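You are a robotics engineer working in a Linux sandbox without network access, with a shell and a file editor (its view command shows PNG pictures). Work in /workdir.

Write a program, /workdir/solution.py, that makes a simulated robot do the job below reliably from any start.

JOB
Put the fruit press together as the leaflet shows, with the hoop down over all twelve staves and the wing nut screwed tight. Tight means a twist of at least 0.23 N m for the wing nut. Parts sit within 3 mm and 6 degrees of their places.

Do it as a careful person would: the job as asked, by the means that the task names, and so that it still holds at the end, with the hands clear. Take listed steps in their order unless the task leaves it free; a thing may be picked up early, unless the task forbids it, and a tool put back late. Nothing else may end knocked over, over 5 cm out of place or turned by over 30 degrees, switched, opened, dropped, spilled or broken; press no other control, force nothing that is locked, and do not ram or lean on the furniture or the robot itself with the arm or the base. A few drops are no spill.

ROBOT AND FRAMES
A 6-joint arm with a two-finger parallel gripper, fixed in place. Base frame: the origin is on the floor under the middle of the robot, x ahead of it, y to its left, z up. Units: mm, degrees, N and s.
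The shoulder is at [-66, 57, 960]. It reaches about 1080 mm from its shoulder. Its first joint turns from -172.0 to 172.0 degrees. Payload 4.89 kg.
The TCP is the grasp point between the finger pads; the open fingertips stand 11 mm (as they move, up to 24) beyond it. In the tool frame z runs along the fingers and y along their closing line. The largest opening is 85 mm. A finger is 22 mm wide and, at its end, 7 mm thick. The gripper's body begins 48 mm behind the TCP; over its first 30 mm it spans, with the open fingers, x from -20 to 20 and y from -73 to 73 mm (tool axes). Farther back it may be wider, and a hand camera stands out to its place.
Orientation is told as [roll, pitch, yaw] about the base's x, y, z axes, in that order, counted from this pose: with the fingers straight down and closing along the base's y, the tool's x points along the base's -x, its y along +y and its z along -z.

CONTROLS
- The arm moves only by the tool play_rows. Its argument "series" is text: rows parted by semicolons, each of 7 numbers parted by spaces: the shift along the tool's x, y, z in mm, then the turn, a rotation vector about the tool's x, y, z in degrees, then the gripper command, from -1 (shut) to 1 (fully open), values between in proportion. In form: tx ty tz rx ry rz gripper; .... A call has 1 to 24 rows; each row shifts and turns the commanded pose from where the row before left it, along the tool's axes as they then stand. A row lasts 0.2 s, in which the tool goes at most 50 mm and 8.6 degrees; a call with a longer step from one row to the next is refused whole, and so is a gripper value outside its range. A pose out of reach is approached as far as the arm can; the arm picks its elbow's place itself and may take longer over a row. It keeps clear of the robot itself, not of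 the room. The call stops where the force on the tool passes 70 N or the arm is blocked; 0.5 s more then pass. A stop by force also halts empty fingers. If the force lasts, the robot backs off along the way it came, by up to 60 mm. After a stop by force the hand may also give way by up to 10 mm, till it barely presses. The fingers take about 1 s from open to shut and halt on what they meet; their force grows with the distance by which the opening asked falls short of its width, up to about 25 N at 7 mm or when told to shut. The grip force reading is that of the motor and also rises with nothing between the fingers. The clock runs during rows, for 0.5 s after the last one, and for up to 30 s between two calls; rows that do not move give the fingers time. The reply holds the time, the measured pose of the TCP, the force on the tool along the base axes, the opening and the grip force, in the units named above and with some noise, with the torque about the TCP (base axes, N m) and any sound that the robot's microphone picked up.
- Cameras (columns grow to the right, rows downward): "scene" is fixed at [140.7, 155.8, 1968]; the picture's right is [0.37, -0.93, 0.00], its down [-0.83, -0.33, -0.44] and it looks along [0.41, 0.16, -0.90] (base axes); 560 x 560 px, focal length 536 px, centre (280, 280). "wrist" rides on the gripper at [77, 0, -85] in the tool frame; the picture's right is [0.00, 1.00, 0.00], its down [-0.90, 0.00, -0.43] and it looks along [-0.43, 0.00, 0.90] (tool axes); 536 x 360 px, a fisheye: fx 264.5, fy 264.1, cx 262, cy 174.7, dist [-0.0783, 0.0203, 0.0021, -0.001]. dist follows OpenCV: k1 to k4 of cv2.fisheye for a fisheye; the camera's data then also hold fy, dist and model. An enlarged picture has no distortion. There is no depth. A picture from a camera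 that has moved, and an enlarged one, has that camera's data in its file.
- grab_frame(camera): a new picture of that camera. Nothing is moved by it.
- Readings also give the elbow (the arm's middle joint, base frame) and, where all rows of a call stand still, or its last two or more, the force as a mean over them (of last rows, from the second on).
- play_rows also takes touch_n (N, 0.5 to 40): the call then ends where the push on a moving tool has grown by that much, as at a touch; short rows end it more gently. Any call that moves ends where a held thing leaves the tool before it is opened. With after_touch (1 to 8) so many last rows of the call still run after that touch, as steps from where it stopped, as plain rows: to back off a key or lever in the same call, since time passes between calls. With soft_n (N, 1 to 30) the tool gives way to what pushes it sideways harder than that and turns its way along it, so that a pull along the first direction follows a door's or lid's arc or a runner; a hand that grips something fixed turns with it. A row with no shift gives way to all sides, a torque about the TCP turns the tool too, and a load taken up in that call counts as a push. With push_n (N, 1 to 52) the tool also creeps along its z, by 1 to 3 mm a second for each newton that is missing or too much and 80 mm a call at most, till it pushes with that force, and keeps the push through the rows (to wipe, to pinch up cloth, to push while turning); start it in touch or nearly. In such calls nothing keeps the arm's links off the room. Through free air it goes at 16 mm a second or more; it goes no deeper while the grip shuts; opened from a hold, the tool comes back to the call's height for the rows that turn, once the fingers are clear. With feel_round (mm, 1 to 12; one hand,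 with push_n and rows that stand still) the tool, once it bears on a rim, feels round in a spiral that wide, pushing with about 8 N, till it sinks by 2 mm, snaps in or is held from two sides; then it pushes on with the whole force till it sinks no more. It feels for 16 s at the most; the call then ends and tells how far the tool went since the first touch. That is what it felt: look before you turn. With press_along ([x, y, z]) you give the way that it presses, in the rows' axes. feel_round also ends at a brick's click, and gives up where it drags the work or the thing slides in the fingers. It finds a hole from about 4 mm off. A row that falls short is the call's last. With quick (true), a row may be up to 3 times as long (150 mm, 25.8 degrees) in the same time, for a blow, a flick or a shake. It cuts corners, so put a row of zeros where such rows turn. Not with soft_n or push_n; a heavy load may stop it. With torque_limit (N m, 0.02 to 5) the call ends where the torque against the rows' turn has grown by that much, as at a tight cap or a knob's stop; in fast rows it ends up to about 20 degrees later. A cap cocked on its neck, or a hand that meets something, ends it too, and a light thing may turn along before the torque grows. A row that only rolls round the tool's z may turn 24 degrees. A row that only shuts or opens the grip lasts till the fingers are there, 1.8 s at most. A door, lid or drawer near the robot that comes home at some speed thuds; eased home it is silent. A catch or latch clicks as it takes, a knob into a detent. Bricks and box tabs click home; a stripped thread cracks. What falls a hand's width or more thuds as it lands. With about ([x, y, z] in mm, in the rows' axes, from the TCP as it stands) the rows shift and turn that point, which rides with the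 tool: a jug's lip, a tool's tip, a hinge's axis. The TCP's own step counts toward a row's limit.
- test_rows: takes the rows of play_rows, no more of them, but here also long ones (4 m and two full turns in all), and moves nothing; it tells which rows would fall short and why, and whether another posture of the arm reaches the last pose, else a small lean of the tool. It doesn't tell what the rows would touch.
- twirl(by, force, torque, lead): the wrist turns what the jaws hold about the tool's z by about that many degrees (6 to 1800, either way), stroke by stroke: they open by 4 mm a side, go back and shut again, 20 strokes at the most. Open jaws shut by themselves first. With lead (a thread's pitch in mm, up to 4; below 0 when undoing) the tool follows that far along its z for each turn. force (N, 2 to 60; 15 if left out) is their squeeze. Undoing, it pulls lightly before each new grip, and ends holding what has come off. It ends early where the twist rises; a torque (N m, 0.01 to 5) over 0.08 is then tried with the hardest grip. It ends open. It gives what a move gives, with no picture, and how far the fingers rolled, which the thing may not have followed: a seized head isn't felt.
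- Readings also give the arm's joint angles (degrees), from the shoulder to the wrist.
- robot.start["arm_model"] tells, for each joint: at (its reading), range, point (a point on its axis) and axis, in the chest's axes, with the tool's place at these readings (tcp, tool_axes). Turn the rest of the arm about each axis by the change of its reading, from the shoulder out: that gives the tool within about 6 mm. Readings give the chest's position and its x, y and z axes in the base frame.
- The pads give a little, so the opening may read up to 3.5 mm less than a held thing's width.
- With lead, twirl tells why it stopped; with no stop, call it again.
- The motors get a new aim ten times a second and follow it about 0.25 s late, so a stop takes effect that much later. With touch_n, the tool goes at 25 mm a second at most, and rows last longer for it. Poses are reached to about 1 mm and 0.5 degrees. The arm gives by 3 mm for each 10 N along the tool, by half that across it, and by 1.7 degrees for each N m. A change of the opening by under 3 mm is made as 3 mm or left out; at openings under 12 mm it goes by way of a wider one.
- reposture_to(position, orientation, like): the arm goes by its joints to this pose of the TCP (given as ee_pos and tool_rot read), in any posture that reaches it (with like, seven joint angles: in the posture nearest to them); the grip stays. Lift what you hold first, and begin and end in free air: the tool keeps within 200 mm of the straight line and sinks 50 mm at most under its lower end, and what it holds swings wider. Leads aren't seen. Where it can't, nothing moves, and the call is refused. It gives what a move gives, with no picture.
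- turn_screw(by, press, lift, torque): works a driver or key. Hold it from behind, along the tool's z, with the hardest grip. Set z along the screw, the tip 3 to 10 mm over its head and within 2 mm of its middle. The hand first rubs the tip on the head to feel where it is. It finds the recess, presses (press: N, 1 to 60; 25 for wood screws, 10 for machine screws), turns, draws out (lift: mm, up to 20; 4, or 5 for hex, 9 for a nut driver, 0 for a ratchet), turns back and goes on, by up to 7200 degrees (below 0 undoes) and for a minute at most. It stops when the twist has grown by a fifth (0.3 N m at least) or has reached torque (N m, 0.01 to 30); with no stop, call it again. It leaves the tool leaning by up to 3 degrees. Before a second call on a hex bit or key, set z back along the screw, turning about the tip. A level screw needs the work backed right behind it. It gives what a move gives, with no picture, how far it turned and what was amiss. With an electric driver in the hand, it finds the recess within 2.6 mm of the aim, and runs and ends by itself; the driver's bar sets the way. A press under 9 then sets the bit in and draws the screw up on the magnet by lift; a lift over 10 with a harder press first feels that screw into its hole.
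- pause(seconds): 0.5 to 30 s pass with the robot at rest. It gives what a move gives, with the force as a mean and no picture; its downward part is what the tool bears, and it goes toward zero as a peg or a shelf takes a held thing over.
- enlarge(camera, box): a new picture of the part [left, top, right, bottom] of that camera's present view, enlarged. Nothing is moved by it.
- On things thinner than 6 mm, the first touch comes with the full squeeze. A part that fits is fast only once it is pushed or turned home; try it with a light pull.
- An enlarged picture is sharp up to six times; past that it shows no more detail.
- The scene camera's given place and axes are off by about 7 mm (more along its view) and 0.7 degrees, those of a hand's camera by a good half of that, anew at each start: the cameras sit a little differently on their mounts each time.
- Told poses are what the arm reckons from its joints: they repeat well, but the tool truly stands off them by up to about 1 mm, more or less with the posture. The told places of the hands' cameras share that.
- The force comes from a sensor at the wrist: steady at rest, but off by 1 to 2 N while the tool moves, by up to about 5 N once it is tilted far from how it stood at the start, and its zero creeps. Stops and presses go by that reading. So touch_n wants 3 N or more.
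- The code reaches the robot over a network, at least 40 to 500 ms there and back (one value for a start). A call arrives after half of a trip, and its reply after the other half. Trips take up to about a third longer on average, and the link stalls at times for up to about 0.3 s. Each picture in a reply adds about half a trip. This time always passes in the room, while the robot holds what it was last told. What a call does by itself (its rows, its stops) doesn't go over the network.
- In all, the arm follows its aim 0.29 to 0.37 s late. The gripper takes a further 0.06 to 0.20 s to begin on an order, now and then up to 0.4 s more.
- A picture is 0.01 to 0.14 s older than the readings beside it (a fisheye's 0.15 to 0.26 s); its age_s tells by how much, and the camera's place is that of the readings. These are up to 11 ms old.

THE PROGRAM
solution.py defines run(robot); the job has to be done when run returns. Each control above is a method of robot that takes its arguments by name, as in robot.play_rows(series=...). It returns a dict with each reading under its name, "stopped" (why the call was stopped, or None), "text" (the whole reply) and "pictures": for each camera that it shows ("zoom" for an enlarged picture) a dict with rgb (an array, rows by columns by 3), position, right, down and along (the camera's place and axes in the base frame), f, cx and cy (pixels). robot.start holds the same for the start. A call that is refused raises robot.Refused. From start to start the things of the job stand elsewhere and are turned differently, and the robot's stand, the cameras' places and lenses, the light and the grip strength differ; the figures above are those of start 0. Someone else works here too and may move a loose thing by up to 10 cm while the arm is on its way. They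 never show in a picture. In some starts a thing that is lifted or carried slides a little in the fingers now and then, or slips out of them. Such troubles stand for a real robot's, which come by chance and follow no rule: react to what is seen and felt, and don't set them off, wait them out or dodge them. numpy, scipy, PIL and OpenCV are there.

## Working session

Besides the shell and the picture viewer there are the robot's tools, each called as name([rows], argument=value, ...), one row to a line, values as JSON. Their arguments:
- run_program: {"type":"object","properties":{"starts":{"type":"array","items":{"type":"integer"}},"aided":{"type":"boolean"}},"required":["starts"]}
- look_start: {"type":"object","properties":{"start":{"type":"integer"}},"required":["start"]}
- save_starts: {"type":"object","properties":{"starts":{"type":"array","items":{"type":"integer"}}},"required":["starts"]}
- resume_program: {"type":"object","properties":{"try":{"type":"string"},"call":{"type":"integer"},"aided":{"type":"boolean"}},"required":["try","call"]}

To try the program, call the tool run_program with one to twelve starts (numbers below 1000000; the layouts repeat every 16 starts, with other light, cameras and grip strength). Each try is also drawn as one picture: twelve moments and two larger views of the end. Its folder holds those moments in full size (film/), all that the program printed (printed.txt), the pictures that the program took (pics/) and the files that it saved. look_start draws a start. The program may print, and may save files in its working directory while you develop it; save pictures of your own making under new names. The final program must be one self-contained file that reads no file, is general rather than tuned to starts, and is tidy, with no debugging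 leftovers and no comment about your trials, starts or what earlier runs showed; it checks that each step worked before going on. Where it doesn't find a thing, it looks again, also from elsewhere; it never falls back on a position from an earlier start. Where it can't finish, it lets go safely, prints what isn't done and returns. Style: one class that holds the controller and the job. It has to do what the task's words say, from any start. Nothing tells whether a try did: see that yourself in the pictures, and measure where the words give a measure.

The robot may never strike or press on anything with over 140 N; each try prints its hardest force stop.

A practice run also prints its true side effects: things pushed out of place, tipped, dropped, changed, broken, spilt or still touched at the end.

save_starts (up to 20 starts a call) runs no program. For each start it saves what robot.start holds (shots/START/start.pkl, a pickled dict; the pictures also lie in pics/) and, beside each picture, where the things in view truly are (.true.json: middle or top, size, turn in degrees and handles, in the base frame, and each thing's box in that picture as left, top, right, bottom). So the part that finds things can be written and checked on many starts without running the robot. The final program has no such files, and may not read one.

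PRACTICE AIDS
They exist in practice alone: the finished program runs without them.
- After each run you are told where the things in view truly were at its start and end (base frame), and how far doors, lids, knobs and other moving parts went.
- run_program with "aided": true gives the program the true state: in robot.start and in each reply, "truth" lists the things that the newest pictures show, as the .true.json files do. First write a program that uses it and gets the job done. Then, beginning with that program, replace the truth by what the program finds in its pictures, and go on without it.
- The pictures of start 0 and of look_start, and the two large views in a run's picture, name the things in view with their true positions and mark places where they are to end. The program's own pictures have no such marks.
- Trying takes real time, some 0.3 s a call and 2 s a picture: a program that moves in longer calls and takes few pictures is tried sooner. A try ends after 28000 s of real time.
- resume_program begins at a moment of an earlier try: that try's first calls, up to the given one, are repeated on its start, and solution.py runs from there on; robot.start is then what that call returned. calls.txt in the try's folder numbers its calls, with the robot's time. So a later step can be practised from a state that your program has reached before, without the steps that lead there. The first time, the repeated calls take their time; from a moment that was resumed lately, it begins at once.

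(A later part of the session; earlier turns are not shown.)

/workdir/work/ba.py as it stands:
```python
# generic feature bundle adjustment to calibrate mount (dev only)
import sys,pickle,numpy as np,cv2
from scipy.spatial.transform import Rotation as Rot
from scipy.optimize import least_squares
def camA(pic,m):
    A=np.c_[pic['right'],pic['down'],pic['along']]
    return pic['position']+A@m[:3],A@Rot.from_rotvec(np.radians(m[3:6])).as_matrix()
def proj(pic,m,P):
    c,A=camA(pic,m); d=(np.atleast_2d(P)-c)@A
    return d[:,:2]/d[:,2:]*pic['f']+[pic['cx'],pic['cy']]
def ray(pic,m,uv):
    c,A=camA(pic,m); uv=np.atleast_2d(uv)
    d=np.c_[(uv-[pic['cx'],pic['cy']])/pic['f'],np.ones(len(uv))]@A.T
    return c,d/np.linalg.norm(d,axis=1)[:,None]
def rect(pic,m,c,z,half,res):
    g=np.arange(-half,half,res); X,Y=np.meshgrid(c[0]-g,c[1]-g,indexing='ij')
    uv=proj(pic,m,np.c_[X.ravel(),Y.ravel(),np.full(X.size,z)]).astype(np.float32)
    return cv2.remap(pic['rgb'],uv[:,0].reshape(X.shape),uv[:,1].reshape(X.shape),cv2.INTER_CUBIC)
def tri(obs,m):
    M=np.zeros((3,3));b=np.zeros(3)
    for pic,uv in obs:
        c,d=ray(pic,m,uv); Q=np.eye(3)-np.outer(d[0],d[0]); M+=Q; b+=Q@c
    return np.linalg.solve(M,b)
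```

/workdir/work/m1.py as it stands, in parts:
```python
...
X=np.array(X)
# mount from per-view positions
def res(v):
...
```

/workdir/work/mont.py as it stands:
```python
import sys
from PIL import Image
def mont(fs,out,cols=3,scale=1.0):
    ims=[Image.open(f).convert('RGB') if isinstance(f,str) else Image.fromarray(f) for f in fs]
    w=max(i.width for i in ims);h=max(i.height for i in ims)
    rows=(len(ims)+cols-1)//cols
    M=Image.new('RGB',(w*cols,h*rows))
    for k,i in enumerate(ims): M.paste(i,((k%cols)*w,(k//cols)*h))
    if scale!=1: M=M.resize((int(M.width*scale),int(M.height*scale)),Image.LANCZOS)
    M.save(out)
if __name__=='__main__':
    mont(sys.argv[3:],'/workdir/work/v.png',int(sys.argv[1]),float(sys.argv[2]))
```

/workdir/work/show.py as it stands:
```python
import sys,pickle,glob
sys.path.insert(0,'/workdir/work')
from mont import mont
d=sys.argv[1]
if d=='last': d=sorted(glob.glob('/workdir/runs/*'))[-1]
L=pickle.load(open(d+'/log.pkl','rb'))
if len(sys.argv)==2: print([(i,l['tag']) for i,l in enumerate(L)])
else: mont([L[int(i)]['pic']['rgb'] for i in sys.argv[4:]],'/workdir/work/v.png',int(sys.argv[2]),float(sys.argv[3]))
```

run_program(starts=[2], aided=true)

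```text
start 2: the program ran to its end; ended at 54 s after 63 calls; force stops 0; side effects: none; picture: runs/007_start2/film.png
truly, at the start (base frame, mm): fruit press pan middle [505.0, 350.0, 1008.0], turned -90.0 degrees; beech stave middle [415.0, 712.0, 962.0], turned -90.0 degrees; beech stave middle [415.0, 655.0, 962.0], turned -90.0 degrees; beech stave middle [415.0, 598.0, 962.0], turned -90.0 degrees; beech stave middle [475.0, 712.0, 962.0], turned -90.0 degrees; beech stave middle [475.0, 655.0, 962.0], turned -90.0 degrees; beech stave middle [475.0, 598.0, 962.0], turned -90.0 degrees; beech stave middle [535.0, 712.0, 962.0], turned -90.0 degrees; beech stave middle [535.0, 655.0, 962.0], turned -90.0 degrees; beech stave middle [535.0, 598.0, 962.0], turned -90.0 degrees; beech stave middle [595.0, 712.0, 962.0], turned -90.0 degrees; beech stave middle [595.0, 655.0, 962.0], turned -90.0 degrees; beech stave middle [595.0, 598.0, 962.0], turned -90.0 degrees; strainer disc middle [390.0, 145.0, 919.0], turned 28.0 degrees; pressing ram middle [375.0, -8.0, 955.0], turned 76.0 degrees; basket hoop middle [573.0, 29.0, 924.0], turned -90.0 degrees
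truly, at the end (base frame, mm): fruit press pan middle [505.0, 350.0, 1008.0], turned -90.0 degrees; beech stave middle [415.0, 712.0, 962.0], turned -90.0 degrees; beech stave middle [415.0, 655.0, 962.0], turned -90.0 degrees; beech stave middle [415.0, 598.0, 962.0], turned -90.0 degrees; beech stave middle [475.0, 712.0, 962.0], turned -90.0 degrees; beech stave middle [475.0, 655.0, 962.0], turned -90.0 degrees; beech stave middle [475.0, 598.0, 962.0], turned -90.0 degrees; beech stave middle [535.0, 712.0, 962.0], turned -90.0 degrees; beech stave middle [535.0, 655.0, 962.0], turned -90.0 degrees; beech stave middle [535.0, 598.0, 962.0], turned -90.0 degrees; beech stave middle [595.0, 712.0, 962.0], turned -90.0 degrees; beech stave middle [595.0, 655.0, 962.0], turned -90.0 degrees; beech stave middle [595.0, 598.0, 962.0], turned -90.0 degrees; strainer disc middle [390.0, 145.0, 919.0], turned 28.0 degrees; pressing ram middle [375.0, -8.0, 955.0], turned 76.0 degrees; basket hoop middle [573.0, 29.0, 924.0], turned -90.0 degrees
': [475.0, 598.0, 962.0], 'size': [26.0, 10.0, 105.0], 'yaw': -90.0, 'tilt': 0, 'foot_top_z': [910.0, 1015.0]}, {'name': 'beech stave', 'centre': [535.0, 712.0, 962.0], 'size': [26.0, 10.0, 105.0], 'yaw': -90.0, 'tilt': 0, 'foot_top_z': [910.0, 1015.0]}, {'name': 'beech stave', 'centre': [535.0, 655.0, 962.0], 'size': [26.0, 10.0, 105.0], 'yaw': -90.0, 'tilt': 0, 'foot_top_z': [910.0, 1015.0]}, {'name': 'beech stave', 'centre': [535.0, 598.0, 962.0], 'size': [26.0, 10.0, 105.0], 'yaw': -90.0, 'tilt': 0, 'foot_top_z': [910.0, 1015.0]}, {'name': 'beech stave', 'centre': [595.0, 712.0, 962.0], 'size': [26.0, 10.0, 105.0], 'yaw': -90.0, 'tilt': 0, 'foot_top_z': [910.0, 1015.0]}, {'name': 'beech stave', 'centre': [595.0, 655.0, 962.0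], 'size': [26.0, 10.0, 105.0], 'yaw': -90.0, 'tilt': 0, 'foot_top_z': [910.0, 1015.0]}, {'name': 'beech stave', 'centre': [595.0, 598.0, 962.0], 'size': [26.0, 10.0, 105.0], 'yaw': -90.0, 'tilt': 0, 'foot_top_z': [910.0, 1015.0]}, {'name': 'strainer disc', 'centre': [390.0, 145.0, 919.0], 'size': [102.0, 102.0, 19.0], 'yaw': 28.0, 'tilt': 0, 'foot_top_z': [910.0, 929.0]}, {'name': 'pressing ram', 'centre': [375.0, -8.0, 955.0], 'size': [100.0, 100.0, 90.0], 'yaw': 76.0, 'tilt': 0, 'foot_top_z': [910.0, 1000.0]}, {'name': 'basket hoop', 'centre': [573.0, 29.0, 924.0], 'size': [148.0, 148.0, 28.0], 'yaw': -90.0, 'tilt': 0, 'foot_top_z': [910.0, 938.0]}], 'pictures': {}}
move [ 430.  250. 1200.] err [0.2 0.4 0.2] [ 0.1 -0.5 -0.4] F [-0.2, 0.4, -0.4] w 21.2 0.0 j [16.7, -8.5, 0.0, 89.5, 81.5, 90.1, 17.1] None t 36.5 1.8s
move [ 430.  250. 1150.] err [ 0.4 -0.2  0.1] [ 0.1 -0.5 -0.4] F [-0.3, 0.9, 0.3] w 21.2 0.0 j [16.6, -9.1, 0.0, 97.4, 88.8, 90.1, 17.0] None t 38.1 0.8s
move [ 430.  250. 1150.] err [0.2 0.  0.1] [ 0.2 -0.1 -0.2] F [-0.1, -0.3, -0.3] w 21.2 0.1 j [16.5, -9.1, 0.0, 97.3, 88.4, 89.8, -73.3] None t 41.8 1.9s
move [ 430.  250. 1150.] err [ 0.3 -0.1  0.2] [ 0.1 -0.2 -0.2] F [-0.4, 0.8, -0.2] w 21.2 0.0 j [16.5, -9.0, 0.0, 97.3, 88.4, 89.9, 106.7] None t 47.4 2.9s
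move [ 430.  250. 1150.] err [ 0.3 -0.1  0.2] [ 0.1 -0.2 -0.1] F [-0.5, 0.8, -0.1] w 21.2 0.1 j [16.5, -9.0, 0.0, 97.3, 88.5, 89.9, 106.6] None t 48.3 0.6s
move [ 430.  250. 1150.] err [ 0.3 -0.1  0.2] [ 0.1 -0.2 -0.1] F [-0.6, 0.7, -0.3] w 85.2 0.1 j [16.5, -9.0, 0.0, 97.3, 88.5, 89.9, 106.6] None t 51.1 1.4s
move [ 430.  250. 1150.] err [ 0.3 -0.1  0.2] [ 0.1 -0.2 -0.1] F [-0.5, 0.7, -0.4] w 12.8 0.1 j [16.5, -9.0, 0.0, 97.3, 88.5, 89.9, 106.6] None t 53.9 1.4s
```

```bash
cd /workdir && d=$(ls -d runs/* | tail -1); head -32 $d/printed.txt | cut -c1-190; python3 work/show.py last 3 1 0 1 2 3 4 5
```

```text
['stopped', 'text', 'taken', 'truth', 'pictures'] [ 354.2  197.3 1342.9] [ 76.8   -0.85 -83.8 ]
['stopped', 'text', 'taken', 'truth', 'pictures'] [ 354.2  197.3 1342.9] [ 76.8   -0.85 -83.8 ]
['stopped', 'text', 'taken', 'truth', 'pictures'] [ 354.2  197.3 1342.9] [ 76.8   -0.85 -83.8 ]
move [ 400.  200. 1200.] err [-0.3  0.  -0.5] [0.1 0.  0. ] F [-0.1, 0.5, -0.1] w 85.2 0.1 j [10.5, -15.7, 0.0, 95.0, 79.4, 89.9, 10.5] None t 1.4 0.6s
['stopped', 'text', 'taken', 'truth', 'pictures'] [ 323.1  199.1 1283.5] [ 76.6   -0.75 -84.  ]
['stopped', 'text', 'taken', 'truth', 'pictures'] [ 323.1  199.2 1283.5] [ 76.6   -0.65 -84.  ]
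['stopped', 'text', 'taken', 'truth', 'pictures'] [ 323.2  199.1 1283.6] [ 76.5   -0.75 -84.1 ]
  pause [399.9, 200.1, 1199.8] [0.1, 0.0, 0.0] [-0.3, 0.2, -0.1] [-0.04, -0.03, 0.03]
  pause [399.8, 200.1, 1199.8] [0.1, 0.0, 0.0] [-0.3, 0.5, -0.1] [-0.07, -0.05, 0.03]
  pause [399.9, 200.1, 1199.8] [0.1, 0.0, 0.0] [-0.2, 0.3, 0.1] [-0.05, -0.02, 0.03]
move [ 400.  200. 1200.] err [-0.2  0.1 -0.2] [0.1 0.  0. ] F [0.0, 0.2, -0.2] w 85.2 0.1 j [10.5, -15.7, 0.0, 95.0, 79.4, 89.9, 10.5] None t 5.7 0.5s
['stopped', 'text', 'taken', 'truth', 'pictures'] [ 323.3  199.1 1283.7] [ 76.5   -0.85 -83.9 ]
move [ 400.  200. 1200.] err [-0.2  0.1 -0.2] [0.1 0.  0. ] F [-0.3, 0.1, -0.1] w 85.2 0.1 j [10.5, -15.7, 0.0, 95.0, 79.4, 89.9, 10.5] None t 6.7 0.6s
['stopped', 'text', 'taken', 'truth', 'pictures'] [ 323.3  199.1 1283.7] [ 76.5   -0.85 -83.9 ]
move [ 400.  200. 1200.] err [0.1 0.2 0.3] [-0.3 -0.1 -0.1] F [0.6, 0.7, -1.0] w 85.2 0.1 j [-6.0, -21.9, 0.0, 101.5, 77.0, 65.4, -96.5] None t 9.8 1.7s
['stopped', 'text', 'taken', 'truth', 'pictures'] [ 399.9   94.3 1244.3] [ 77.83  -0.13 -84.23]
['stopped', 'text', 'taken', 'truth', 'pictures'] [ 400.    94.3 1244.2] [ 77.87  -0.23 -84.14]
['stopped', 'text', 'taken', 'truth', 'pictures'] [ 399.9   94.4 1244.3] [ 77.73  -0.13 -84.18]
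  pause [400.1, 200.3, 1200.3] [0.0, -24.7, 89.8] [0.6, 0.7, -0.8] [-0.07, 0.09, 0.04]
  pause [400.1, 200.3, 1200.3] [0.0, -24.7, 89.8] [0.5, 0.7, -1.0] [-0.08, 0.07, 0.05]
  pause [400.1, 200.3, 1200.3] [0.0, -24.7, 89.8] [0.3, 0.7, -1.0] [-0.08, 0.03, 0.03]
move [ 400.  200. 1200.] err [ 0.8 -0.6  0.5] [-0.   0.3  0.3] F [0.2, 0.6, -1.3] w 85.2 0.1 j [-6.3, -21.5, 0.0, 101.2, 76.3, 65.2, -97.3] None t 14.2 0.5s
['stopped', 'text', 'taken', 'truth', 'pictures'] [ 402.    93.4 1243.4] [ 77.94  -0.39 -83.68]
move [ 400.  200. 1200.] err [-0.2 -0.1 -0.2] [ 0.1 -0.4 -0.2] F [0.1, 0.6, -1.4] w 85.2 0.0 j [-6.3, -22.2, 0.0, 102.0, 77.3, 65.1, -96.7] None t 15.2 0.5s
['stopped', 'text', 'taken', 'truth', 'pictures'] [ 399.2   94.4 1242.5] [ 7.742e+01  2.000e-02 -8.342e+01]
move [ 450.  500. 1150.] err [-0.4 -0.3  0.1] [-0.  -0.4 -0.2] F [0.0, 0.4, -1.1] w 85.2 0.1 j [31.7, 7.0, 0.0, 88.4, 109.5, 69.2, -55.6] None t 17.5 1.3s
['stopped', 'text', 'taken', 'truth', 'pictures'] [ 449.4  393.8 1193.6] [ 77.59  -0.39 -84.18]
['stopped', 'text', 'taken', 'truth', 'pictures'] [ 449.5  393.7 1193.5] [ 77.73  -0.49 -84.13]
['stopped', 'text', 'taken', 'truth', 'pictures'] [ 449.5  393.7 1193.4] [ 77.77  -0.49 -84.04]
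  pause [449.8, 499.6, 1150.1] [-0.4, -25.1, 90.0] [-0.2, 0.1, -0.8] [0.0, -0.05, 0.0]
  pause [449.8, 499.6, 1150.0] [-0.4, -25.1, 90.0] [-0.1, 0.6, -0.9] [-0.05, -0.04, 0.02]
  pause [449.8, 499.6, 1150.0] [-0.4, -25.1, 90.0] [0.0, 0.4, -1.0] [-0.03, -0.02, 0.02]
```

View /workdir/work/v.png

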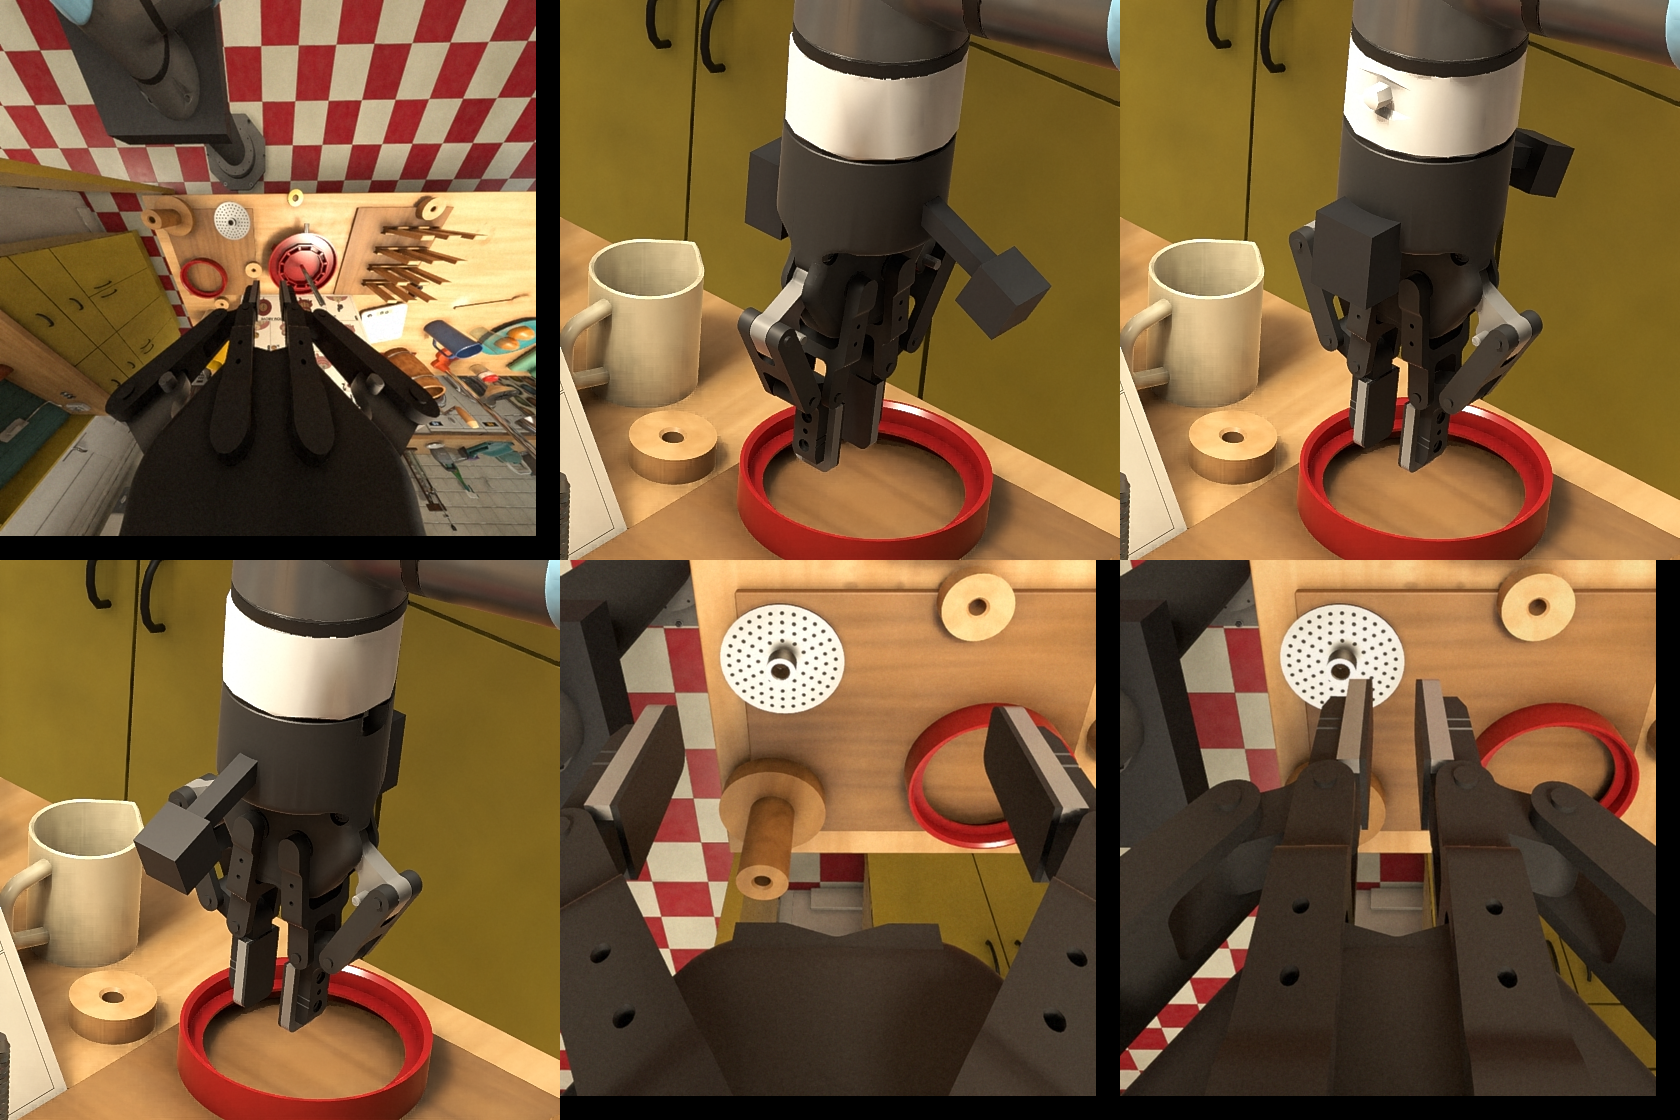

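```bash
cd /workdir && grep "^{'stopped" runs/007_start2/printed.txt | sed "s/'truth'.*//"
python3 - <<'EOF'
import sys; sys.path.insert(0,'work')
from ba import *
# leaflet corners from scene views of the same layout
import pickle
from mont import mont
ims=[]
for s in (14,30,46,62):
    ims.append(pickle.load(open(f'shots/{s}/start.pkl','rb'))['pictures']['scene']['rgb'])
mont(ims,'work/v.png',2)
EOF
```

```text
{'stopped': None, 'text': 'would fall short: row 2 (row 2: joint 3 at its end (1 is at the shoulder); short by 205.0 mm and 0.0 degrees; no clear posture reaches the last pose from here)', 'would fall short': 'row 2 (row 2: joint 3 at its end (1 is at the shoulder); short by 205.0 mm and 0.0 degrees; no clear posture reaches the last pose from here)', 
{'stopped': None, 'text': 'every row is in reach', 'every row is in reach': '', 
{'stopped': None, 'text': 'would fall short: row 1, 2 (row 1: joint 6 at its end (1 is at the shoulder); short by 2.0 mm and 66.0 degrees; another posture of the arm reaches the last pose)', 'would fall short': 'row 1, 2 (row 1: joint 6 at its end (1 is at the shoulder); short by 2.0 mm and 66.0 degrees; another posture of the arm reaches the last pose)', 
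```

View /workdir/work/v.png

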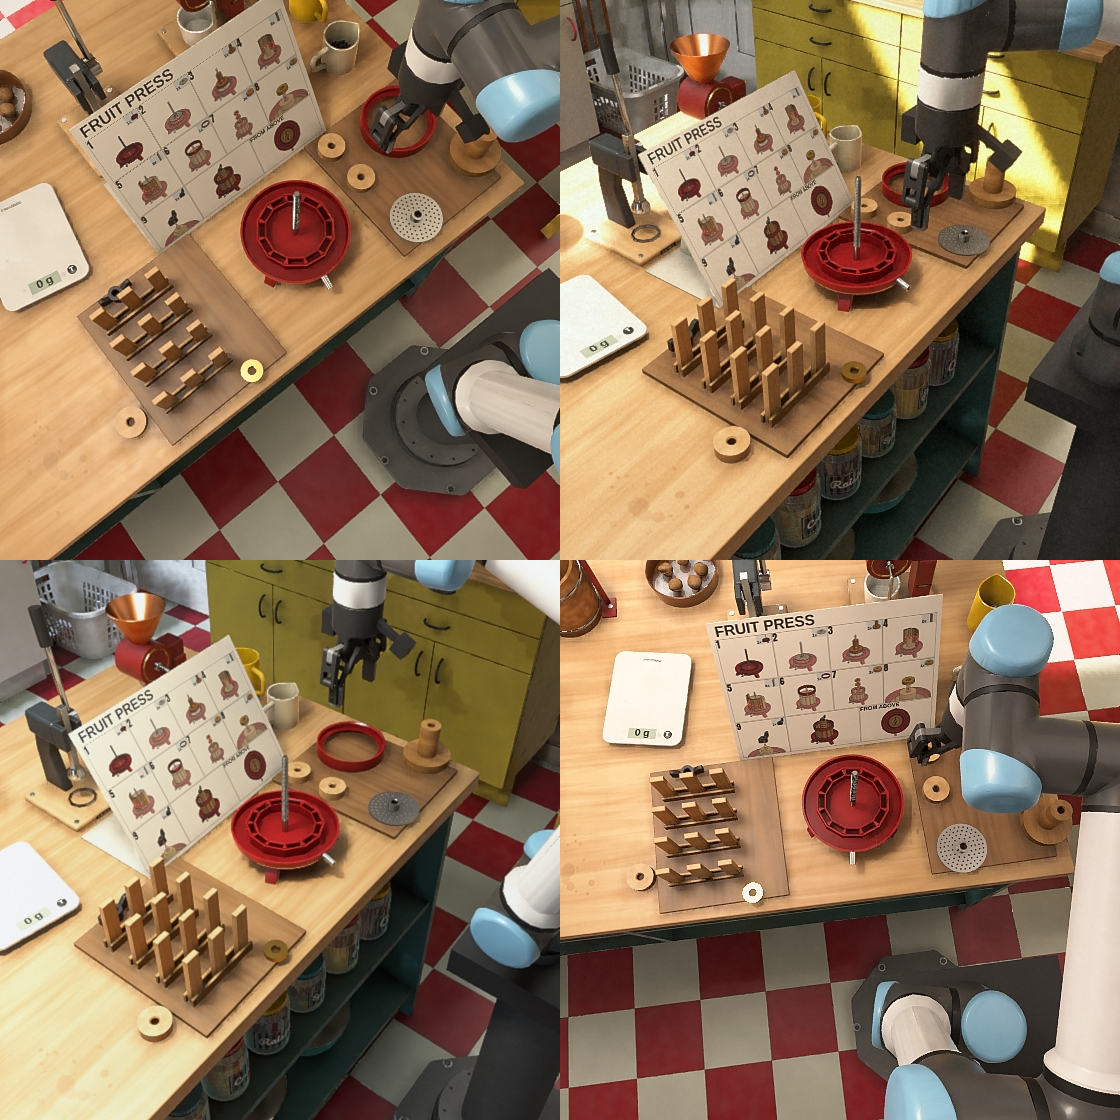

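```bash
mkdir -p /workdir/src && cd /workdir && cat > src/a_vision.py <<'EOF'
"""Puts the fruit press together in the leaflet's order.

Every part is found by fitting its outline to pictures of the hand camera, which is first
calibrated on the pan. A part is measured again in the fingers before it is set in, and is
lowered by touch. The hand leans, so that the tall spindle passes beside its palm.

Lengths are in mm and angles in degrees. Poses are 4 x 4 matrices; a part's frame lies in the
middle of its underside, with z along its axis.
"""
from functools import lru_cache
from types import SimpleNamespace

import cv2
import numpy as np
from scipy.ndimage import maximum_filter
from scipy.spatial.transform import Rotation

# ---------------------------------------------------------------------------------- shapes

PAN_FLOOR, SOCKET_TOP, SPINDLE_TOP = 40.3, 61.6, 216.8
SOCKET_RADIUS = 61.0
BOARD = 10.0


def shape(height, radius, solids, circles=(), sides=(), lines=()):
    """A part's model. Solids are rings (r0, r1, z0, z1) or boxes (x0, x1, y0, y1, z0, z1); its
    outline is made of circles (r, z), cylinder sides (r, z0, z1) and groups of straight lines."""
    return SimpleNamespace(height=height, radius=radius, solids=solids, circles=circles,
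                           sides=sides, lines=lines)


def dodecagon(apothem, z):
    angles = np.radians(np.arange(0, 360, 30))
    return [[(apothem * np.cos(a) - t * np.sin(a), apothem * np.sin(a) + t * np.cos(a), z)
             for t in (-12, 12)] for a in angles]


def rectangle(x, y, z):
    return [[(-x, s * y, z), (x, s * y, z)] for s in (-1, 1)] + \
           [[(s * x, -y, z), (s * x, y, z)] for s in (-1, 1)]


SHAPES = {
    "pan": shape(
        SPINDLE_TOP, 102,
        [(0, 101, 28, PAN_FLOOR), (98.2, 101.4, 28, 55), (53.8, 68, 28, 61.2), (0, 5.5, 28, 216.4)],
        circles=[(101.8, 55.4), (97.8, 55.4), (3.9, SPINDLE_TOP)], sides=[(5.9, 150, 208)],
        lines=[dodecagon(a, SOCKET_TOP) for a in (68.7, 66.8, 55.1, 53.4)]),
    "strainer": shape(
        19, 51, [(7, 51, 0, 3), (7, 12, 0, 19)],
        circles=[(51, 3), (12, 19), (7.7, 19)], sides=[(12, 5, 17)]),
    "ram": shape(
        90, 50, [(7, 50, 0, 18.3), (7, 21, 0, 90)],
        circles=[(50, 18.3), (21, 90), (8.7, 90), (6.6, 88)], sides=[(21, 25, 85)]),
    "stave": shape(
        105, 14, [(-12.6, 12.6, -4.6, 4.6, 0.4, 104.6)],
        lines=[rectangle(12.7, 4.7, 104.7), rectangle(12.7, 4.7, 0.3),
               [[(x, y, 22), (x, y, 102)] for x in (-12.8, 12.8) for y in (-4.9, 4.9)]]),
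    "hoop": shape(
        28, 74, [(69.5, 74, 0, 27.4), (60, 74, 13, 15)],
        circles=[(74, 28), (71.7, 28), (69.2, 25.5), (59.7, 15)]),
    "block": shape(
        18, 27, [(7.5, 27, 0, 18)],
        circles=[(27, 18), (8.7, 18), (6.7, 16)], sides=[(27, 3, 15)]),
    "washer": shape(
        10, 20, [(7.3, 20, 0, 10)],
        circles=[(20, 10), (8, 10), (6.8, 8.6)], sides=[(20, 2, 8)]),
    "nut": shape(
        33, 34, [(7, 14, 0, 22.5), (14, 33.5, -4, 4, 8, 26), (-33.5, -14, -4, 4, 8, 26)],
        circles=[(13.9, 22.5), (7.9, 22.5), (6.4, 21)],
        lines=[[[(s * 17, y, 24), (s * 31, y, 31)] for s in (-1, 1) for y in (-4.3, 4.3)]]),
}


# -------------------------------------------------------------------------------- geometry

def turn(vector):
    return Rotation.from_rotvec(vector, degrees=True).as_matrix()


def turn_vector(rotation):
    return Rotation.from_matrix(rotation).as_rotvec(degrees=True)


def frame(position=(0, 0, 0), rotation=np.eye(3)):
    pose = np.eye(4)
    pose[:3, :3], pose[:3, 3] = rotation, position
    return pose


def upright(position, yaw=0.0):
    return frame(position, turn([0, 0, yaw]))


def shifted(pose, by):
    return frame(by) @ pose


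def nudged(pose, step):
    """The pose after a shift and a turn along its own axes."""
    return pose @ frame(step[:3], turn(step[3:]))


def inverse(pose):
    return frame(-pose[:3, :3].T @ pose[:3, 3], pose[:3, :3].T)


def carry(pose, points):
    return np.asarray(points, float) @ pose[:3, :3].T + pose[:3, 3]


def yaw_of(pose):
    return np.degrees(np.arctan2(-pose[0, 1], pose[1, 1]))


def lean_of(pose):
    return np.degrees(np.arccos(np.clip(pose[2, 2], -1, 1)))


def wrap(angle, period=360.0):
    return (angle + period / 2) % period - period / 2


def apart(a, b):
    """The level distance between two poses."""
    return np.linalg.norm(a[:2, 3] - b[:2, 3])


def distance(bodies, points):
    """The signed distance of each point from the nearest of the bodies, given as (pose, solids)."""
    nearest = np.full(points.shape[:-1], np.inf)
    for pose, solids in bodies:
        x, y, z = np.moveaxis(carry(inverse(pose), points), -1, 0)
        for solid in solids:
            along = (np.hypot(x, y), z) if len(solid) == 4 else (x, y, z)
            bounds = [-np.inf, *solid[1:]] if len(solid) == 4 and solid[0] == 0 else solid
            gaps = np.array([np.maximum(low - v, v - high)
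                             for v, low, high in zip(along, bounds[::2], bounds[1::2])])
            outside = np.sqrt((np.maximum(gaps, 0) ** 2).sum(0))
            nearest = np.minimum(nearest, outside + np.minimum(gaps.max(0), 0))
    return nearest


def skin(solids, spacing=8.0):
    """Points over the surfaces of the solids."""
    def steps(low, high):
        return np.linspace(low, high, int(np.ceil((high - low) / spacing)) + 1)

    points = []
    for solid in solids:
        if len(solid) == 4:
            angles = steps(0, 2 * np.pi * solid[1]) / solid[1]
            points += [(solid[1] * np.cos(a), solid[1] * np.sin(a), z)
                       for a in angles for z in steps(*solid[2:])]
        else:
            grid = np.stack(np.meshgrid(*map(steps, solid[::2], solid[1::2])), -1).reshape(-1, 3)
            points += list(grid[((grid == solid[::2]) | (grid == solid[1::2])).any(1)])
    return np.array(points)


# --------------------------------------------------------------------------------- pictures

def make_view(picture, mount=None, blockers=()):
    """A picture with its camera's pose; mount corrects the told pose, blockers hide things."""
    told = frame(picture["position"], np.c_[picture["right"], picture["down"], picture["along"]])
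    image = cv2.GaussianBlur(np.sqrt(picture["rgb"].astype(np.float32)) * 16, (0, 0), 0.8)
    return SimpleNamespace(
        rgb=picture["rgb"], image=image, field=edge_field(image), told=told, blockers=blockers,
        pose=told if mount is None else nudged(told, mount), f=picture["f"],
        centre=np.array([picture["cx"], picture["cy"]]), lens=picture.get("dist"))


def project(view, points, camera=None):
    local = carry(inverse(view.pose if camera is None else camera), points)
    flat = local[..., :2] / np.maximum(local[..., 2:], 1.0)
    if view.lens is not None:
        spread = np.linalg.norm(flat, axis=-1, keepdims=True) + 1e-9
        angle = np.arctan(spread)
        flat = flat / spread * angle * np.polyval([*view.lens[::-1], 1], angle ** 2)
    return flat * view.f + view.centre


def in_picture(view, pixels, margin=3):
    size = np.array(view.rgb.shape[1::-1])
    return ((pixels > margin) & (pixels < size - 1 - margin)).all(-1)


def sample(image, pixels):
    grid = np.atleast_3d(pixels) if pixels.ndim == 3 else pixels[:, None]
    values = cv2.remap(image, grid.astype(np.float32), None, cv2.INTER_LINEAR,
                       borderMode=cv2.BORDER_REPLICATE)
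    return values if pixels.ndim == 3 else values[:, 0]


def edge_field(image):
    """Per pixel, the doubled direction of the colour gradient, of length 0 (flat) to 1 (an edge)."""
    gx, gy = (cv2.Sobel(image, cv2.CV_32F, *order, scale=1 / 8) for order in ((1, 0), (0, 1)))
    field = np.dstack([(gx * gx - gy * gy).sum(2), 2 * (gx * gy).sum(2)])
    square = np.linalg.norm(field, axis=2, keepdims=True) + 1e-6
    return field / (square + max(2.0, 6 * float(np.median(square))))


def doubled(normals):
    return np.stack([normals[..., 0] ** 2 - normals[..., 1] ** 2,
                     2 * normals[..., 0] * normals[..., 1]], -1)


@lru_cache(maxsize=None)
def fixed_outline(kind):
    """Rows of point, direction and group number along a part's circles and lines."""
    rows = []
    for group, (r, z) in enumerate(SHAPES[kind].circles):
        for a in np.linspace(0, 2 * np.pi, int(20 + r), endpoint=False):
            rows.append([r * np.cos(a), r * np.sin(a), z, -np.sin(a), np.cos(a), 0, group])
    for group, lines in enumerate(SHAPES[kind].lines, len(SHAPES[kind].circles)):
        for start, end in np.array(lines, float):
            length = np.linalg.norm(end - start)
            count = int(2.5 + length / 6) if kind == "pan" else int(3 + length / 5)
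            rows += [[*(start + (end - start) * (i + 0.5) / count), *(end - start) / length, group]
                     for i in range(count)]
    return np.array(rows)


def outline(view, kind, pose, others=()):
    """The points, directions and groups of the part's outline that the view can see."""
    eye = carry(inverse(pose), view.pose[:3, 3])
    rows = [fixed_outline(kind)]
    for r, z0, z1 in SHAPES[kind].sides:
        if np.hypot(*eye[:2]) > 1.5 * r:
            for side in (-1, 1):
                a = np.arctan2(eye[1], eye[0]) + side * np.arccos(r / np.hypot(*eye[:2]))
                rows.append([[r * np.cos(a), r * np.sin(a), z, 0, 0, 1, rows[0][-1, 6] + 1]
                             for z in np.linspace(z0, z1, int(3 + (z1 - z0) / 5))])
    rows = np.vstack(rows)
    rows = rows[in_picture(view, project(view, carry(pose, rows[:, :3])))]
    points = carry(pose, rows[:, :3])
    rays = view.pose[:3, 3] - points
    lengths = np.linalg.norm(rays, axis=1)
    near = np.cumsum(np.linspace(0.8, 7, 44))[:, None, None] * rays / lengths[:, None] + points
    seen = distance([(pose, SHAPES[kind].solids)], near).min(0, initial=1) > -0.05
    others = [body for body in others if apart(body[0], pose) < 260]
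    seen &= distance(others, near).min(0, initial=9) > 1.0
    if view.blockers:
        far = np.minimum(np.linspace(40, 160, 25)[:, None], lengths) / lengths
        seen &= distance(view.blockers, view.pose[:3, 3] - far[..., None] * rays).min(0, initial=9) > 0.3
    return rows[seen, :3], rows[seen, 3:6], rows[seen, 6].astype(int)


def traced(view, pose, points, directions):
    """Where outline points lie in the picture, and the outline's normals there."""
    pixels = project(view, carry(pose, points))
    along = project(view, carry(pose, points + 0.5 * directions)) - pixels
    along /= np.linalg.norm(along, axis=-1, keepdims=True) + 1e-9
    return pixels, np.stack([-along[..., 1], along[..., 0]], -1)


def nearest_edges(view, pixels, normals, reach):
    """For each pixel, the offset along its normal to the likeliest edge, and whether one is there."""
    offsets = np.arange(-np.ceil(reach) - 1.5, np.ceil(reach) + 1.6, 0.5)
    along = np.c_[-normals[:, 1], normals[:, 0]]
    profile = sum(sample(view.image, (pixels + k * along)[:, None] + offsets[:, None] * normals[:, None])
                  for k in (-1.5, 0, 1.5)) / 3
    slope = np.linalg.norm(profile[:, 2:] - profile[:, :-2], axis=2)
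    before, here, after = slope[:, :-2], slope[:, 1:-1], slope[:, 2:]
    offsets = offsets[2:-2]
    merit = np.where((here >= before) & (here > after) & (here > 2),
                     np.sqrt(here) * np.exp(-(offsets / reach) ** 2), 0)
    rows, best = np.arange(len(pixels)), merit.argmax(1)
    before, here, after = before[rows, best], here[rows, best], after[rows, best]
    fine = 0.25 * (before - after) / np.minimum(before - 2 * here + after, -1e-6)
    return offsets[best] + fine, merit[rows, best] > 0


def support(views, kind, pose, others=()):
    """How well the pictures show the part's outline at this pose: about 0 (not) to 1 (fully)."""
    values, groups = [], []
    for view in views:
        points, directions, group = outline(view, kind, pose, others)
        if len(points):
            pixels, normals = traced(view, pose, points, directions)
            offset, found = nearest_edges(view, pixels, normals, 1.5)
            pixel = np.linalg.norm(pose[:3, 3] - view.pose[:3, 3]) / view.f
            close = found * np.exp(-(offset / max(1.0, 0.6 / pixel)) ** 2)
            there = pixels + (found * offset)[:, None] * normals
            values.append(close * (sample(view.field, there) * doubled(normals)).sum(1))
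            groups.append(group)
    if sum(map(len, values)) < 16:
        return 0.0
    values, groups = np.concatenate(values), np.concatenate(groups)
    weights = 1 / np.sqrt(np.bincount(groups)[groups])
    return float(np.average(values, weights=weights))


def fit(views, kind, pose, spread, others=(), reaches=(2.0, 1.2, 0.7, 0.5), mount=None):
    """Draws the part's outline onto the pictures' edges. spread is the doubt about the given pose
    along and about its own axes. With mount, the camera's mount is fitted too, in place."""
    spread = np.r_[spread, [4, 4, 4, 0.5, 0.5, 0.5] if mount is not None else np.zeros(6)]
    free = np.flatnonzero(spread)
    state = np.r_[np.zeros(6), np.zeros(6) if mount is None else mount]
    outlines = [outline(view, kind, pose, others) for view in views]

    def pixels_at(view, points, state):
        camera = None if mount is None else nudged(view.told, state[6:])
        return project(view, carry(nudged(pose, state[:6]), points), camera)

    for reach in reaches:
        slopes, misses = [np.zeros((0, len(free)))], [np.zeros(0)]
        for view, (points, directions, _) in zip(views, outlines):
            if len(points) < 6:
                continue
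            pixels, normals = traced(view, nudged(pose, state[:6]), points, directions)
            pixel = np.linalg.norm(carry(pose, points.mean(0)) - view.pose[:3, 3]) / view.f
            offset, found = nearest_edges(view, pixels, normals, max(1.3, reach / pixel))
            moved = [((pixels_at(view, points, state + 0.01 * np.eye(12)[i]) - pixels) * normals).sum(1)
                     for i in free]
            slopes.append(np.array(moved).T[found] * pixel / 0.01)
            misses.append(offset[found] * pixel)
        slopes, misses, step = np.vstack(slopes), np.concatenate(misses), np.zeros(len(free))
        for scale in reach * np.array([1, 0.6, 0.4, 0.3, 0.3]):
            weighted = slopes.T / (1 + ((misses - slopes @ step) / scale) ** 2) / 0.5 ** 2
            step = np.linalg.solve(weighted @ slopes + np.diag(spread[free] ** -2.0),
                                   weighted @ misses - state[free] / spread[free] ** 2)
        state[free] += step
        if mount is not None:
            mount[:] = state[6:]
            for view in views:
                view.pose = nudged(view.told, mount)
    return nudged(pose, state[:6])


def plan_view(view, centre, half, z, pixel):
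    """The picture as seen from straight above on the level z; rows run along x, columns along y."""
    steps = np.arange(-half, half, pixel)
    grid = np.stack(np.meshgrid(centre[0] + steps, centre[1] + steps, [z], indexing="ij"), -1)[:, :, 0]
    pixels = project(view, grid)
    coarse = pixel * view.f / np.linalg.norm([*centre[:2], z] - view.pose[:3, 3])
    image = cv2.GaussianBlur(view.image, (0, 0), 0.4 * coarse) if coarse > 1.5 else view.image
    return sample(image, pixels), in_picture(view, pixels), grid


def scan(view, kind, centre, half, levels, yaws=(0.0,), pixel=1.2, count=6):
    """The likeliest upright poses of a part on the given levels, as (score, pose), best first."""
    rows = fixed_outline(kind)
    rows = rows[(rows[:, 5] == 0) & (rows[:, 2] > 1) & (rows[:, 2] < 200)]
    weights = 1 / np.sqrt(np.bincount(rows[:, 6].astype(int))[rows[:, 6].astype(int)])
    size = int(np.hypot(rows[:, 0], rows[:, 1]).max() / pixel) + 2
    found = []
    for level in levels:
        scores = np.zeros(len(yaws), object)
        for z in np.unique(rows[:, 2]):
            image, valid, grid = plan_view(view, centre, half + size * pixel, level + z, pixel)
            field = cv2.GaussianBlur(edge_field(image) * valid[..., None], (0, 0), 0.6)
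            layer = rows[:, 2] == z
            for i, yaw in enumerate(yaws):
                spots = np.rint(rows[layer, :3] @ turn([0, 0, yaw]).T / pixel).astype(int) + size
                normals = (rows[layer, 3:6] @ turn([0, 0, yaw]).T)[:, :2] * [1, -1]
                kernel = np.zeros((2 * size + 1, 2 * size + 1, 2), np.float32)
                np.add.at(kernel, (spots[:, 0], spots[:, 1]), doubled(normals) * weights[layer, None])
                scores[i] = scores[i] + cv2.matchTemplate(field, kernel, cv2.TM_CCORR)
        scores = np.array(list(scores)) / weights.sum()
        best = scores.max(0)
        for i, j in np.argwhere((best == maximum_filter(best, int(14 / pixel))) & (best > 0.15)):
            found.append((float(best[i, j]), upright([*grid[i + size, j + size, :2], level],
                                                     yaws[scores[:, i, j].argmax()])))
    return sorted(found, key=lambda item: -item[0])[:count]
EOF
cat > work/t1.py <<'EOF'
import sys,pickle,time; sys.path.insert(0,'src'); sys.path.insert(0,'work')
from a_vision import *
np.set_printoptions(suppress=True,precision=2,linewidth=160)
L=pickle.load(open('runs/004_start8/log.pkl','rb'))
V=[make_view(L[i]['pic']) for i in range(0,21,3)]
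t=time.time()
for v in V:
    c=scan(v,'pan',[550,300],40,[895,900,905],yaws=np.arange(0,30,5.),pixel=1.2,count=3); print([(round(s,2),p[:3,3].round(1).tolist(),round(yaw_of(p))) for s,p in c],time.time()-t)
    p=fit([v],'pan',c[0][1],[3,3,5,0,0,3]); print(p[:3,3],yaw_of(p),support([v],'pan',p),time.time()-t)
m=np.array([0,-1,-4.,0,0,0]); V=[make_view(L[i]['pic'],m) for i in range(21)]
p=fit(V,'pan',upright([560.8,295,900],-4.3),[3,3,5,0,0,3],mount=m,reaches=(1,.7,.5,.5)); print(p[:3,3],yaw_of(p),m,[round(support([v],'pan',p),2) for v in V],time.time()-t)
for i,kinds in ((36,['strainer','block','hoop']),(40,['block','washer','nut','stave']),(42,['ram','strainer','hoop','block'])):
    v=make_view(L[i]['pic'],m)
    for k in kinds:
        t=time.time(); c=scan(v,k,[520,{36:300,40:600,42:0}[i]],260,[900,910],yaws=np.arange(0,180,15.) if k=='stave' else (0.,),count=30 if k=='stave' else 4)
        out=[]
        for s,p in c:
            p=fit([v],k,p,[3,3,3,0,0,10 if k=='stave' else 0]); out.append((round(s,2),p[:3,3].round().tolist(),round(support([v],k,p),2)))
        print(i,k,out,round(time.time()-t,1))
EOF
python3 work/t1.py
```

```text
[(0.82, [562.8, 294.8, 895.0], 25), (0.79, [562.8, 294.8, 900.0], 25), (0.7, [561.6, 293.6, 905.0], 25)] 0.1691908836364746
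[563.2  294.77 896.88] 25.812090720829733 0.759484279203319 0.1815357208251953
[(0.85, [560.4, 292.4, 895.0], 25), (0.81, [560.4, 292.4, 900.0], 25), (0.7, [559.2, 291.2, 905.0], 25)] 0.33958935737609863
[560.37 292.51 896.87] 25.799211180649536 0.8083483048832324 0.3509972095489502
[(0.82, [561.6, 297.2, 895.0], 25), (0.77, [561.6, 297.2, 900.0], 25), (0.69, [560.4, 294.8, 905.0], 25)] 0.5138709545135498
[561.23 297.33 896.84] 25.722260279741292 0.7219494156495004 0.5256600379943848
[(0.84, [558.0, 294.8, 895.0], 25), (0.79, [558.0, 294.8, 900.0], 25), (0.71, [558.0, 293.6, 905.0], 25)] 0.6904935836791992
[558.5  295.77 896.9 ] 25.655157044785053 0.7696514470672684 0.7025704383850098
[(0.7, [561.6, 293.6, 900.0], 25), (0.66, [566.4, 294.8, 895.0], 25), (0.64, [556.8, 293.6, 905.0], 25)] 0.8614141941070557
[562.97 294.41 899.54] 25.131381692775417 0.49917850113256956 0.8724892139434814
[(0.72, [560.4, 293.6, 900.0], 25), (0.69, [562.8, 290.0, 895.0], 25), (0.66, [558.0, 297.2, 905.0], 25)] 1.0321128368377686
[561.4  293.09 899.63] 25.334589744696117 0.49291365710963797 1.0447545051574707
[(0.74, [561.6, 294.8, 900.0], 25), (0.69, [564.0, 299.6, 895.0], 25), (0.68, [559.2, 291.2, 905.0], 25)] 1.2165288925170898
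[561.58 295.44 899.99] 25.435611400591462 0.43561156924497 1.2280559539794922
[560.76 295.04 899.69] -3.9657137898929395 [-0.75 -3.05 -3.5  -0.24  0.23 -0.19] [0.82, 0.83, 0.84, 0.84, 0.86, 0.79, 0.79, 0.88, 0.88, 0.84, 0.88, 0.89, 0.63, 0.64, 0.35, 0.67, 0.73, 0.3, 0.58, 0.72, 0.22] 1.9953765869140625
36 strainer [(0.64, [468.0, 91.0, 906.0], 0.54), (0.62, [468.0, 92.0, 907.0], 0.54), (0.35, [510.0, 486.0, 899.0], 0.1), (0.34, [625.0, 236.0, 898.0], 0.26)] 0.3
36 block [(0.93, [507.0, 484.0, 904.0], 0.6), (0.93, [505.0, 482.0, 910.0], 0.6), (0.48, [470.0, 88.0, 901.0], 0.28), (0.47, [468.0, 91.0, 907.0], 0.27)] 0.2
36 hoop [(0.54, [559.0, 292.0, 910.0], 0.31), (0.5, [565.0, 291.0, 902.0], 0.3), (0.45, [587.0, 294.0, 909.0], 0.3), (0.45, [591.0, 292.0, 902.0], 0.27)] 0.3
40 block [(0.92, [505.0, 482.0, 909.0], 0.73), (0.92, [506.0, 482.0, 907.0], 0.72), (0.53, [515.0, 739.0, 900.0], 0.28), (0.53, [636.0, 477.0, 911.0], 0.29)] 0.2
40 washer [(0.71, [514.0, 740.0, 906.0], 0.61), (0.69, [515.0, 744.0, 900.0], 0.64), (0.62, [640.0, 476.0, 909.0], 0.42), (0.6, [644.0, 474.0, 900.0], 0.45)] 0.2
40 nut [(0.82, [635.0, 478.0, 909.0], 0.57), (0.8, [638.0, 475.0, 900.0], 0.58), (0.57, [505.0, 484.0, 910.0], 0.27), (0.57, [505.0, 481.0, 900.0], 0.28)] 0.2
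40 stave [(0.89, [465.0, 605.0, 901.0], 0.57), (0.87, [466.0, 604.0, 910.0], 0.59), (0.86, [587.0, 605.0, 904.0], 0.56), (0.84, [465.0, 547.0, 902.0], 0.62), (0.83, [588.0, 548.0, 902.0], 0.51), (0.82, [585.0, 604.0, 910.0], 0.6), (0.82, [391.0, 368.0, 910.0], 0.19), (0.81, [585.0, 547.0, 909.0], 0.57), (0.79, [387.0, 363.0, 901.0], 0.18), (0.79, [465.0, 547.0, 908.0], 0.62), (0.78, [526.0, 605.0, 902.0], 0.53), (0.73, [526.0, 548.0, 901.0], 0.47), (0.72, [527.0, 377.0, 899.0], 0.18), (0.72, [525.0, 604.0, 909.0], 0.55), (0.71, [555.0, 384.0, 902.0], 0.17), (0.7, [580.0, 374.0, 900.0], 0.23), (0.7, [506.0, 358.0, 899.0], 0.28), (0.7, [594.0, 360.0, 910.0], 0.27), (0.69, [576.0, 380.0, 910.0], 0.2), (0.69, [550.0, 388.0, 909.0], 0.18), (0.68, [600.0, 351.0, 900.0], 0.35), (0.68, [524.0, 382.0, 909.0], 0.12), (0.67, [525.0, 547.0, 909.0], 0.51), (0.67, [506.0, 365.0, 909.0], 0.25), (0.66, [587.0, 663.0, 902.0], 0.61), (0.64, [497.0, 341.0, 911.0], 0.29), (0.64, [516.0, 546.0, 900.0], 0.18), (0.63, [465.0, 664.0, 900.0], 0.6), (0.62, [623.0, 492.0, 900.0], 0.15), (0.62, [585.0, 661.0, 910.0], 0.63)] 0.4
42 ram [(0.71, [438.0, -74.0, 908.0], 0.55), (0.71, [438.0, -74.0, 908.0], 0.55), (0.5, [601.0, 94.0, 911.0], 0.24), (0.5, [529.0, 93.0, 916.0], 0.22)] 0.4
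42 strainer [(0.73, [467.0, 92.0, 909.0], 0.56), (0.72, [467.0, 93.0, 909.0], 0.56), (0.46, [462.0, -91.0, 902.0], 0.24), (0.43, [460.0, -90.0, 909.0], 0.24)] 0.3
42 hoop [(0.68, [623.0, -22.0, 909.0], 0.67), (0.65, [629.0, -22.0, 895.0], 0.47), (0.63, [611.0, -21.0, 900.0], 0.32), (0.62, [607.0, -21.0, 908.0], 0.31)] 0.3
42 block [(0.94, [579.0, 117.0, 905.0], 0.67), (0.93, [577.0, 116.0, 910.0], 0.66), (0.85, [670.0, 118.0, 902.0], 0.63), (0.84, [665.0, 116.0, 909.0], 0.64)] 0.2
```

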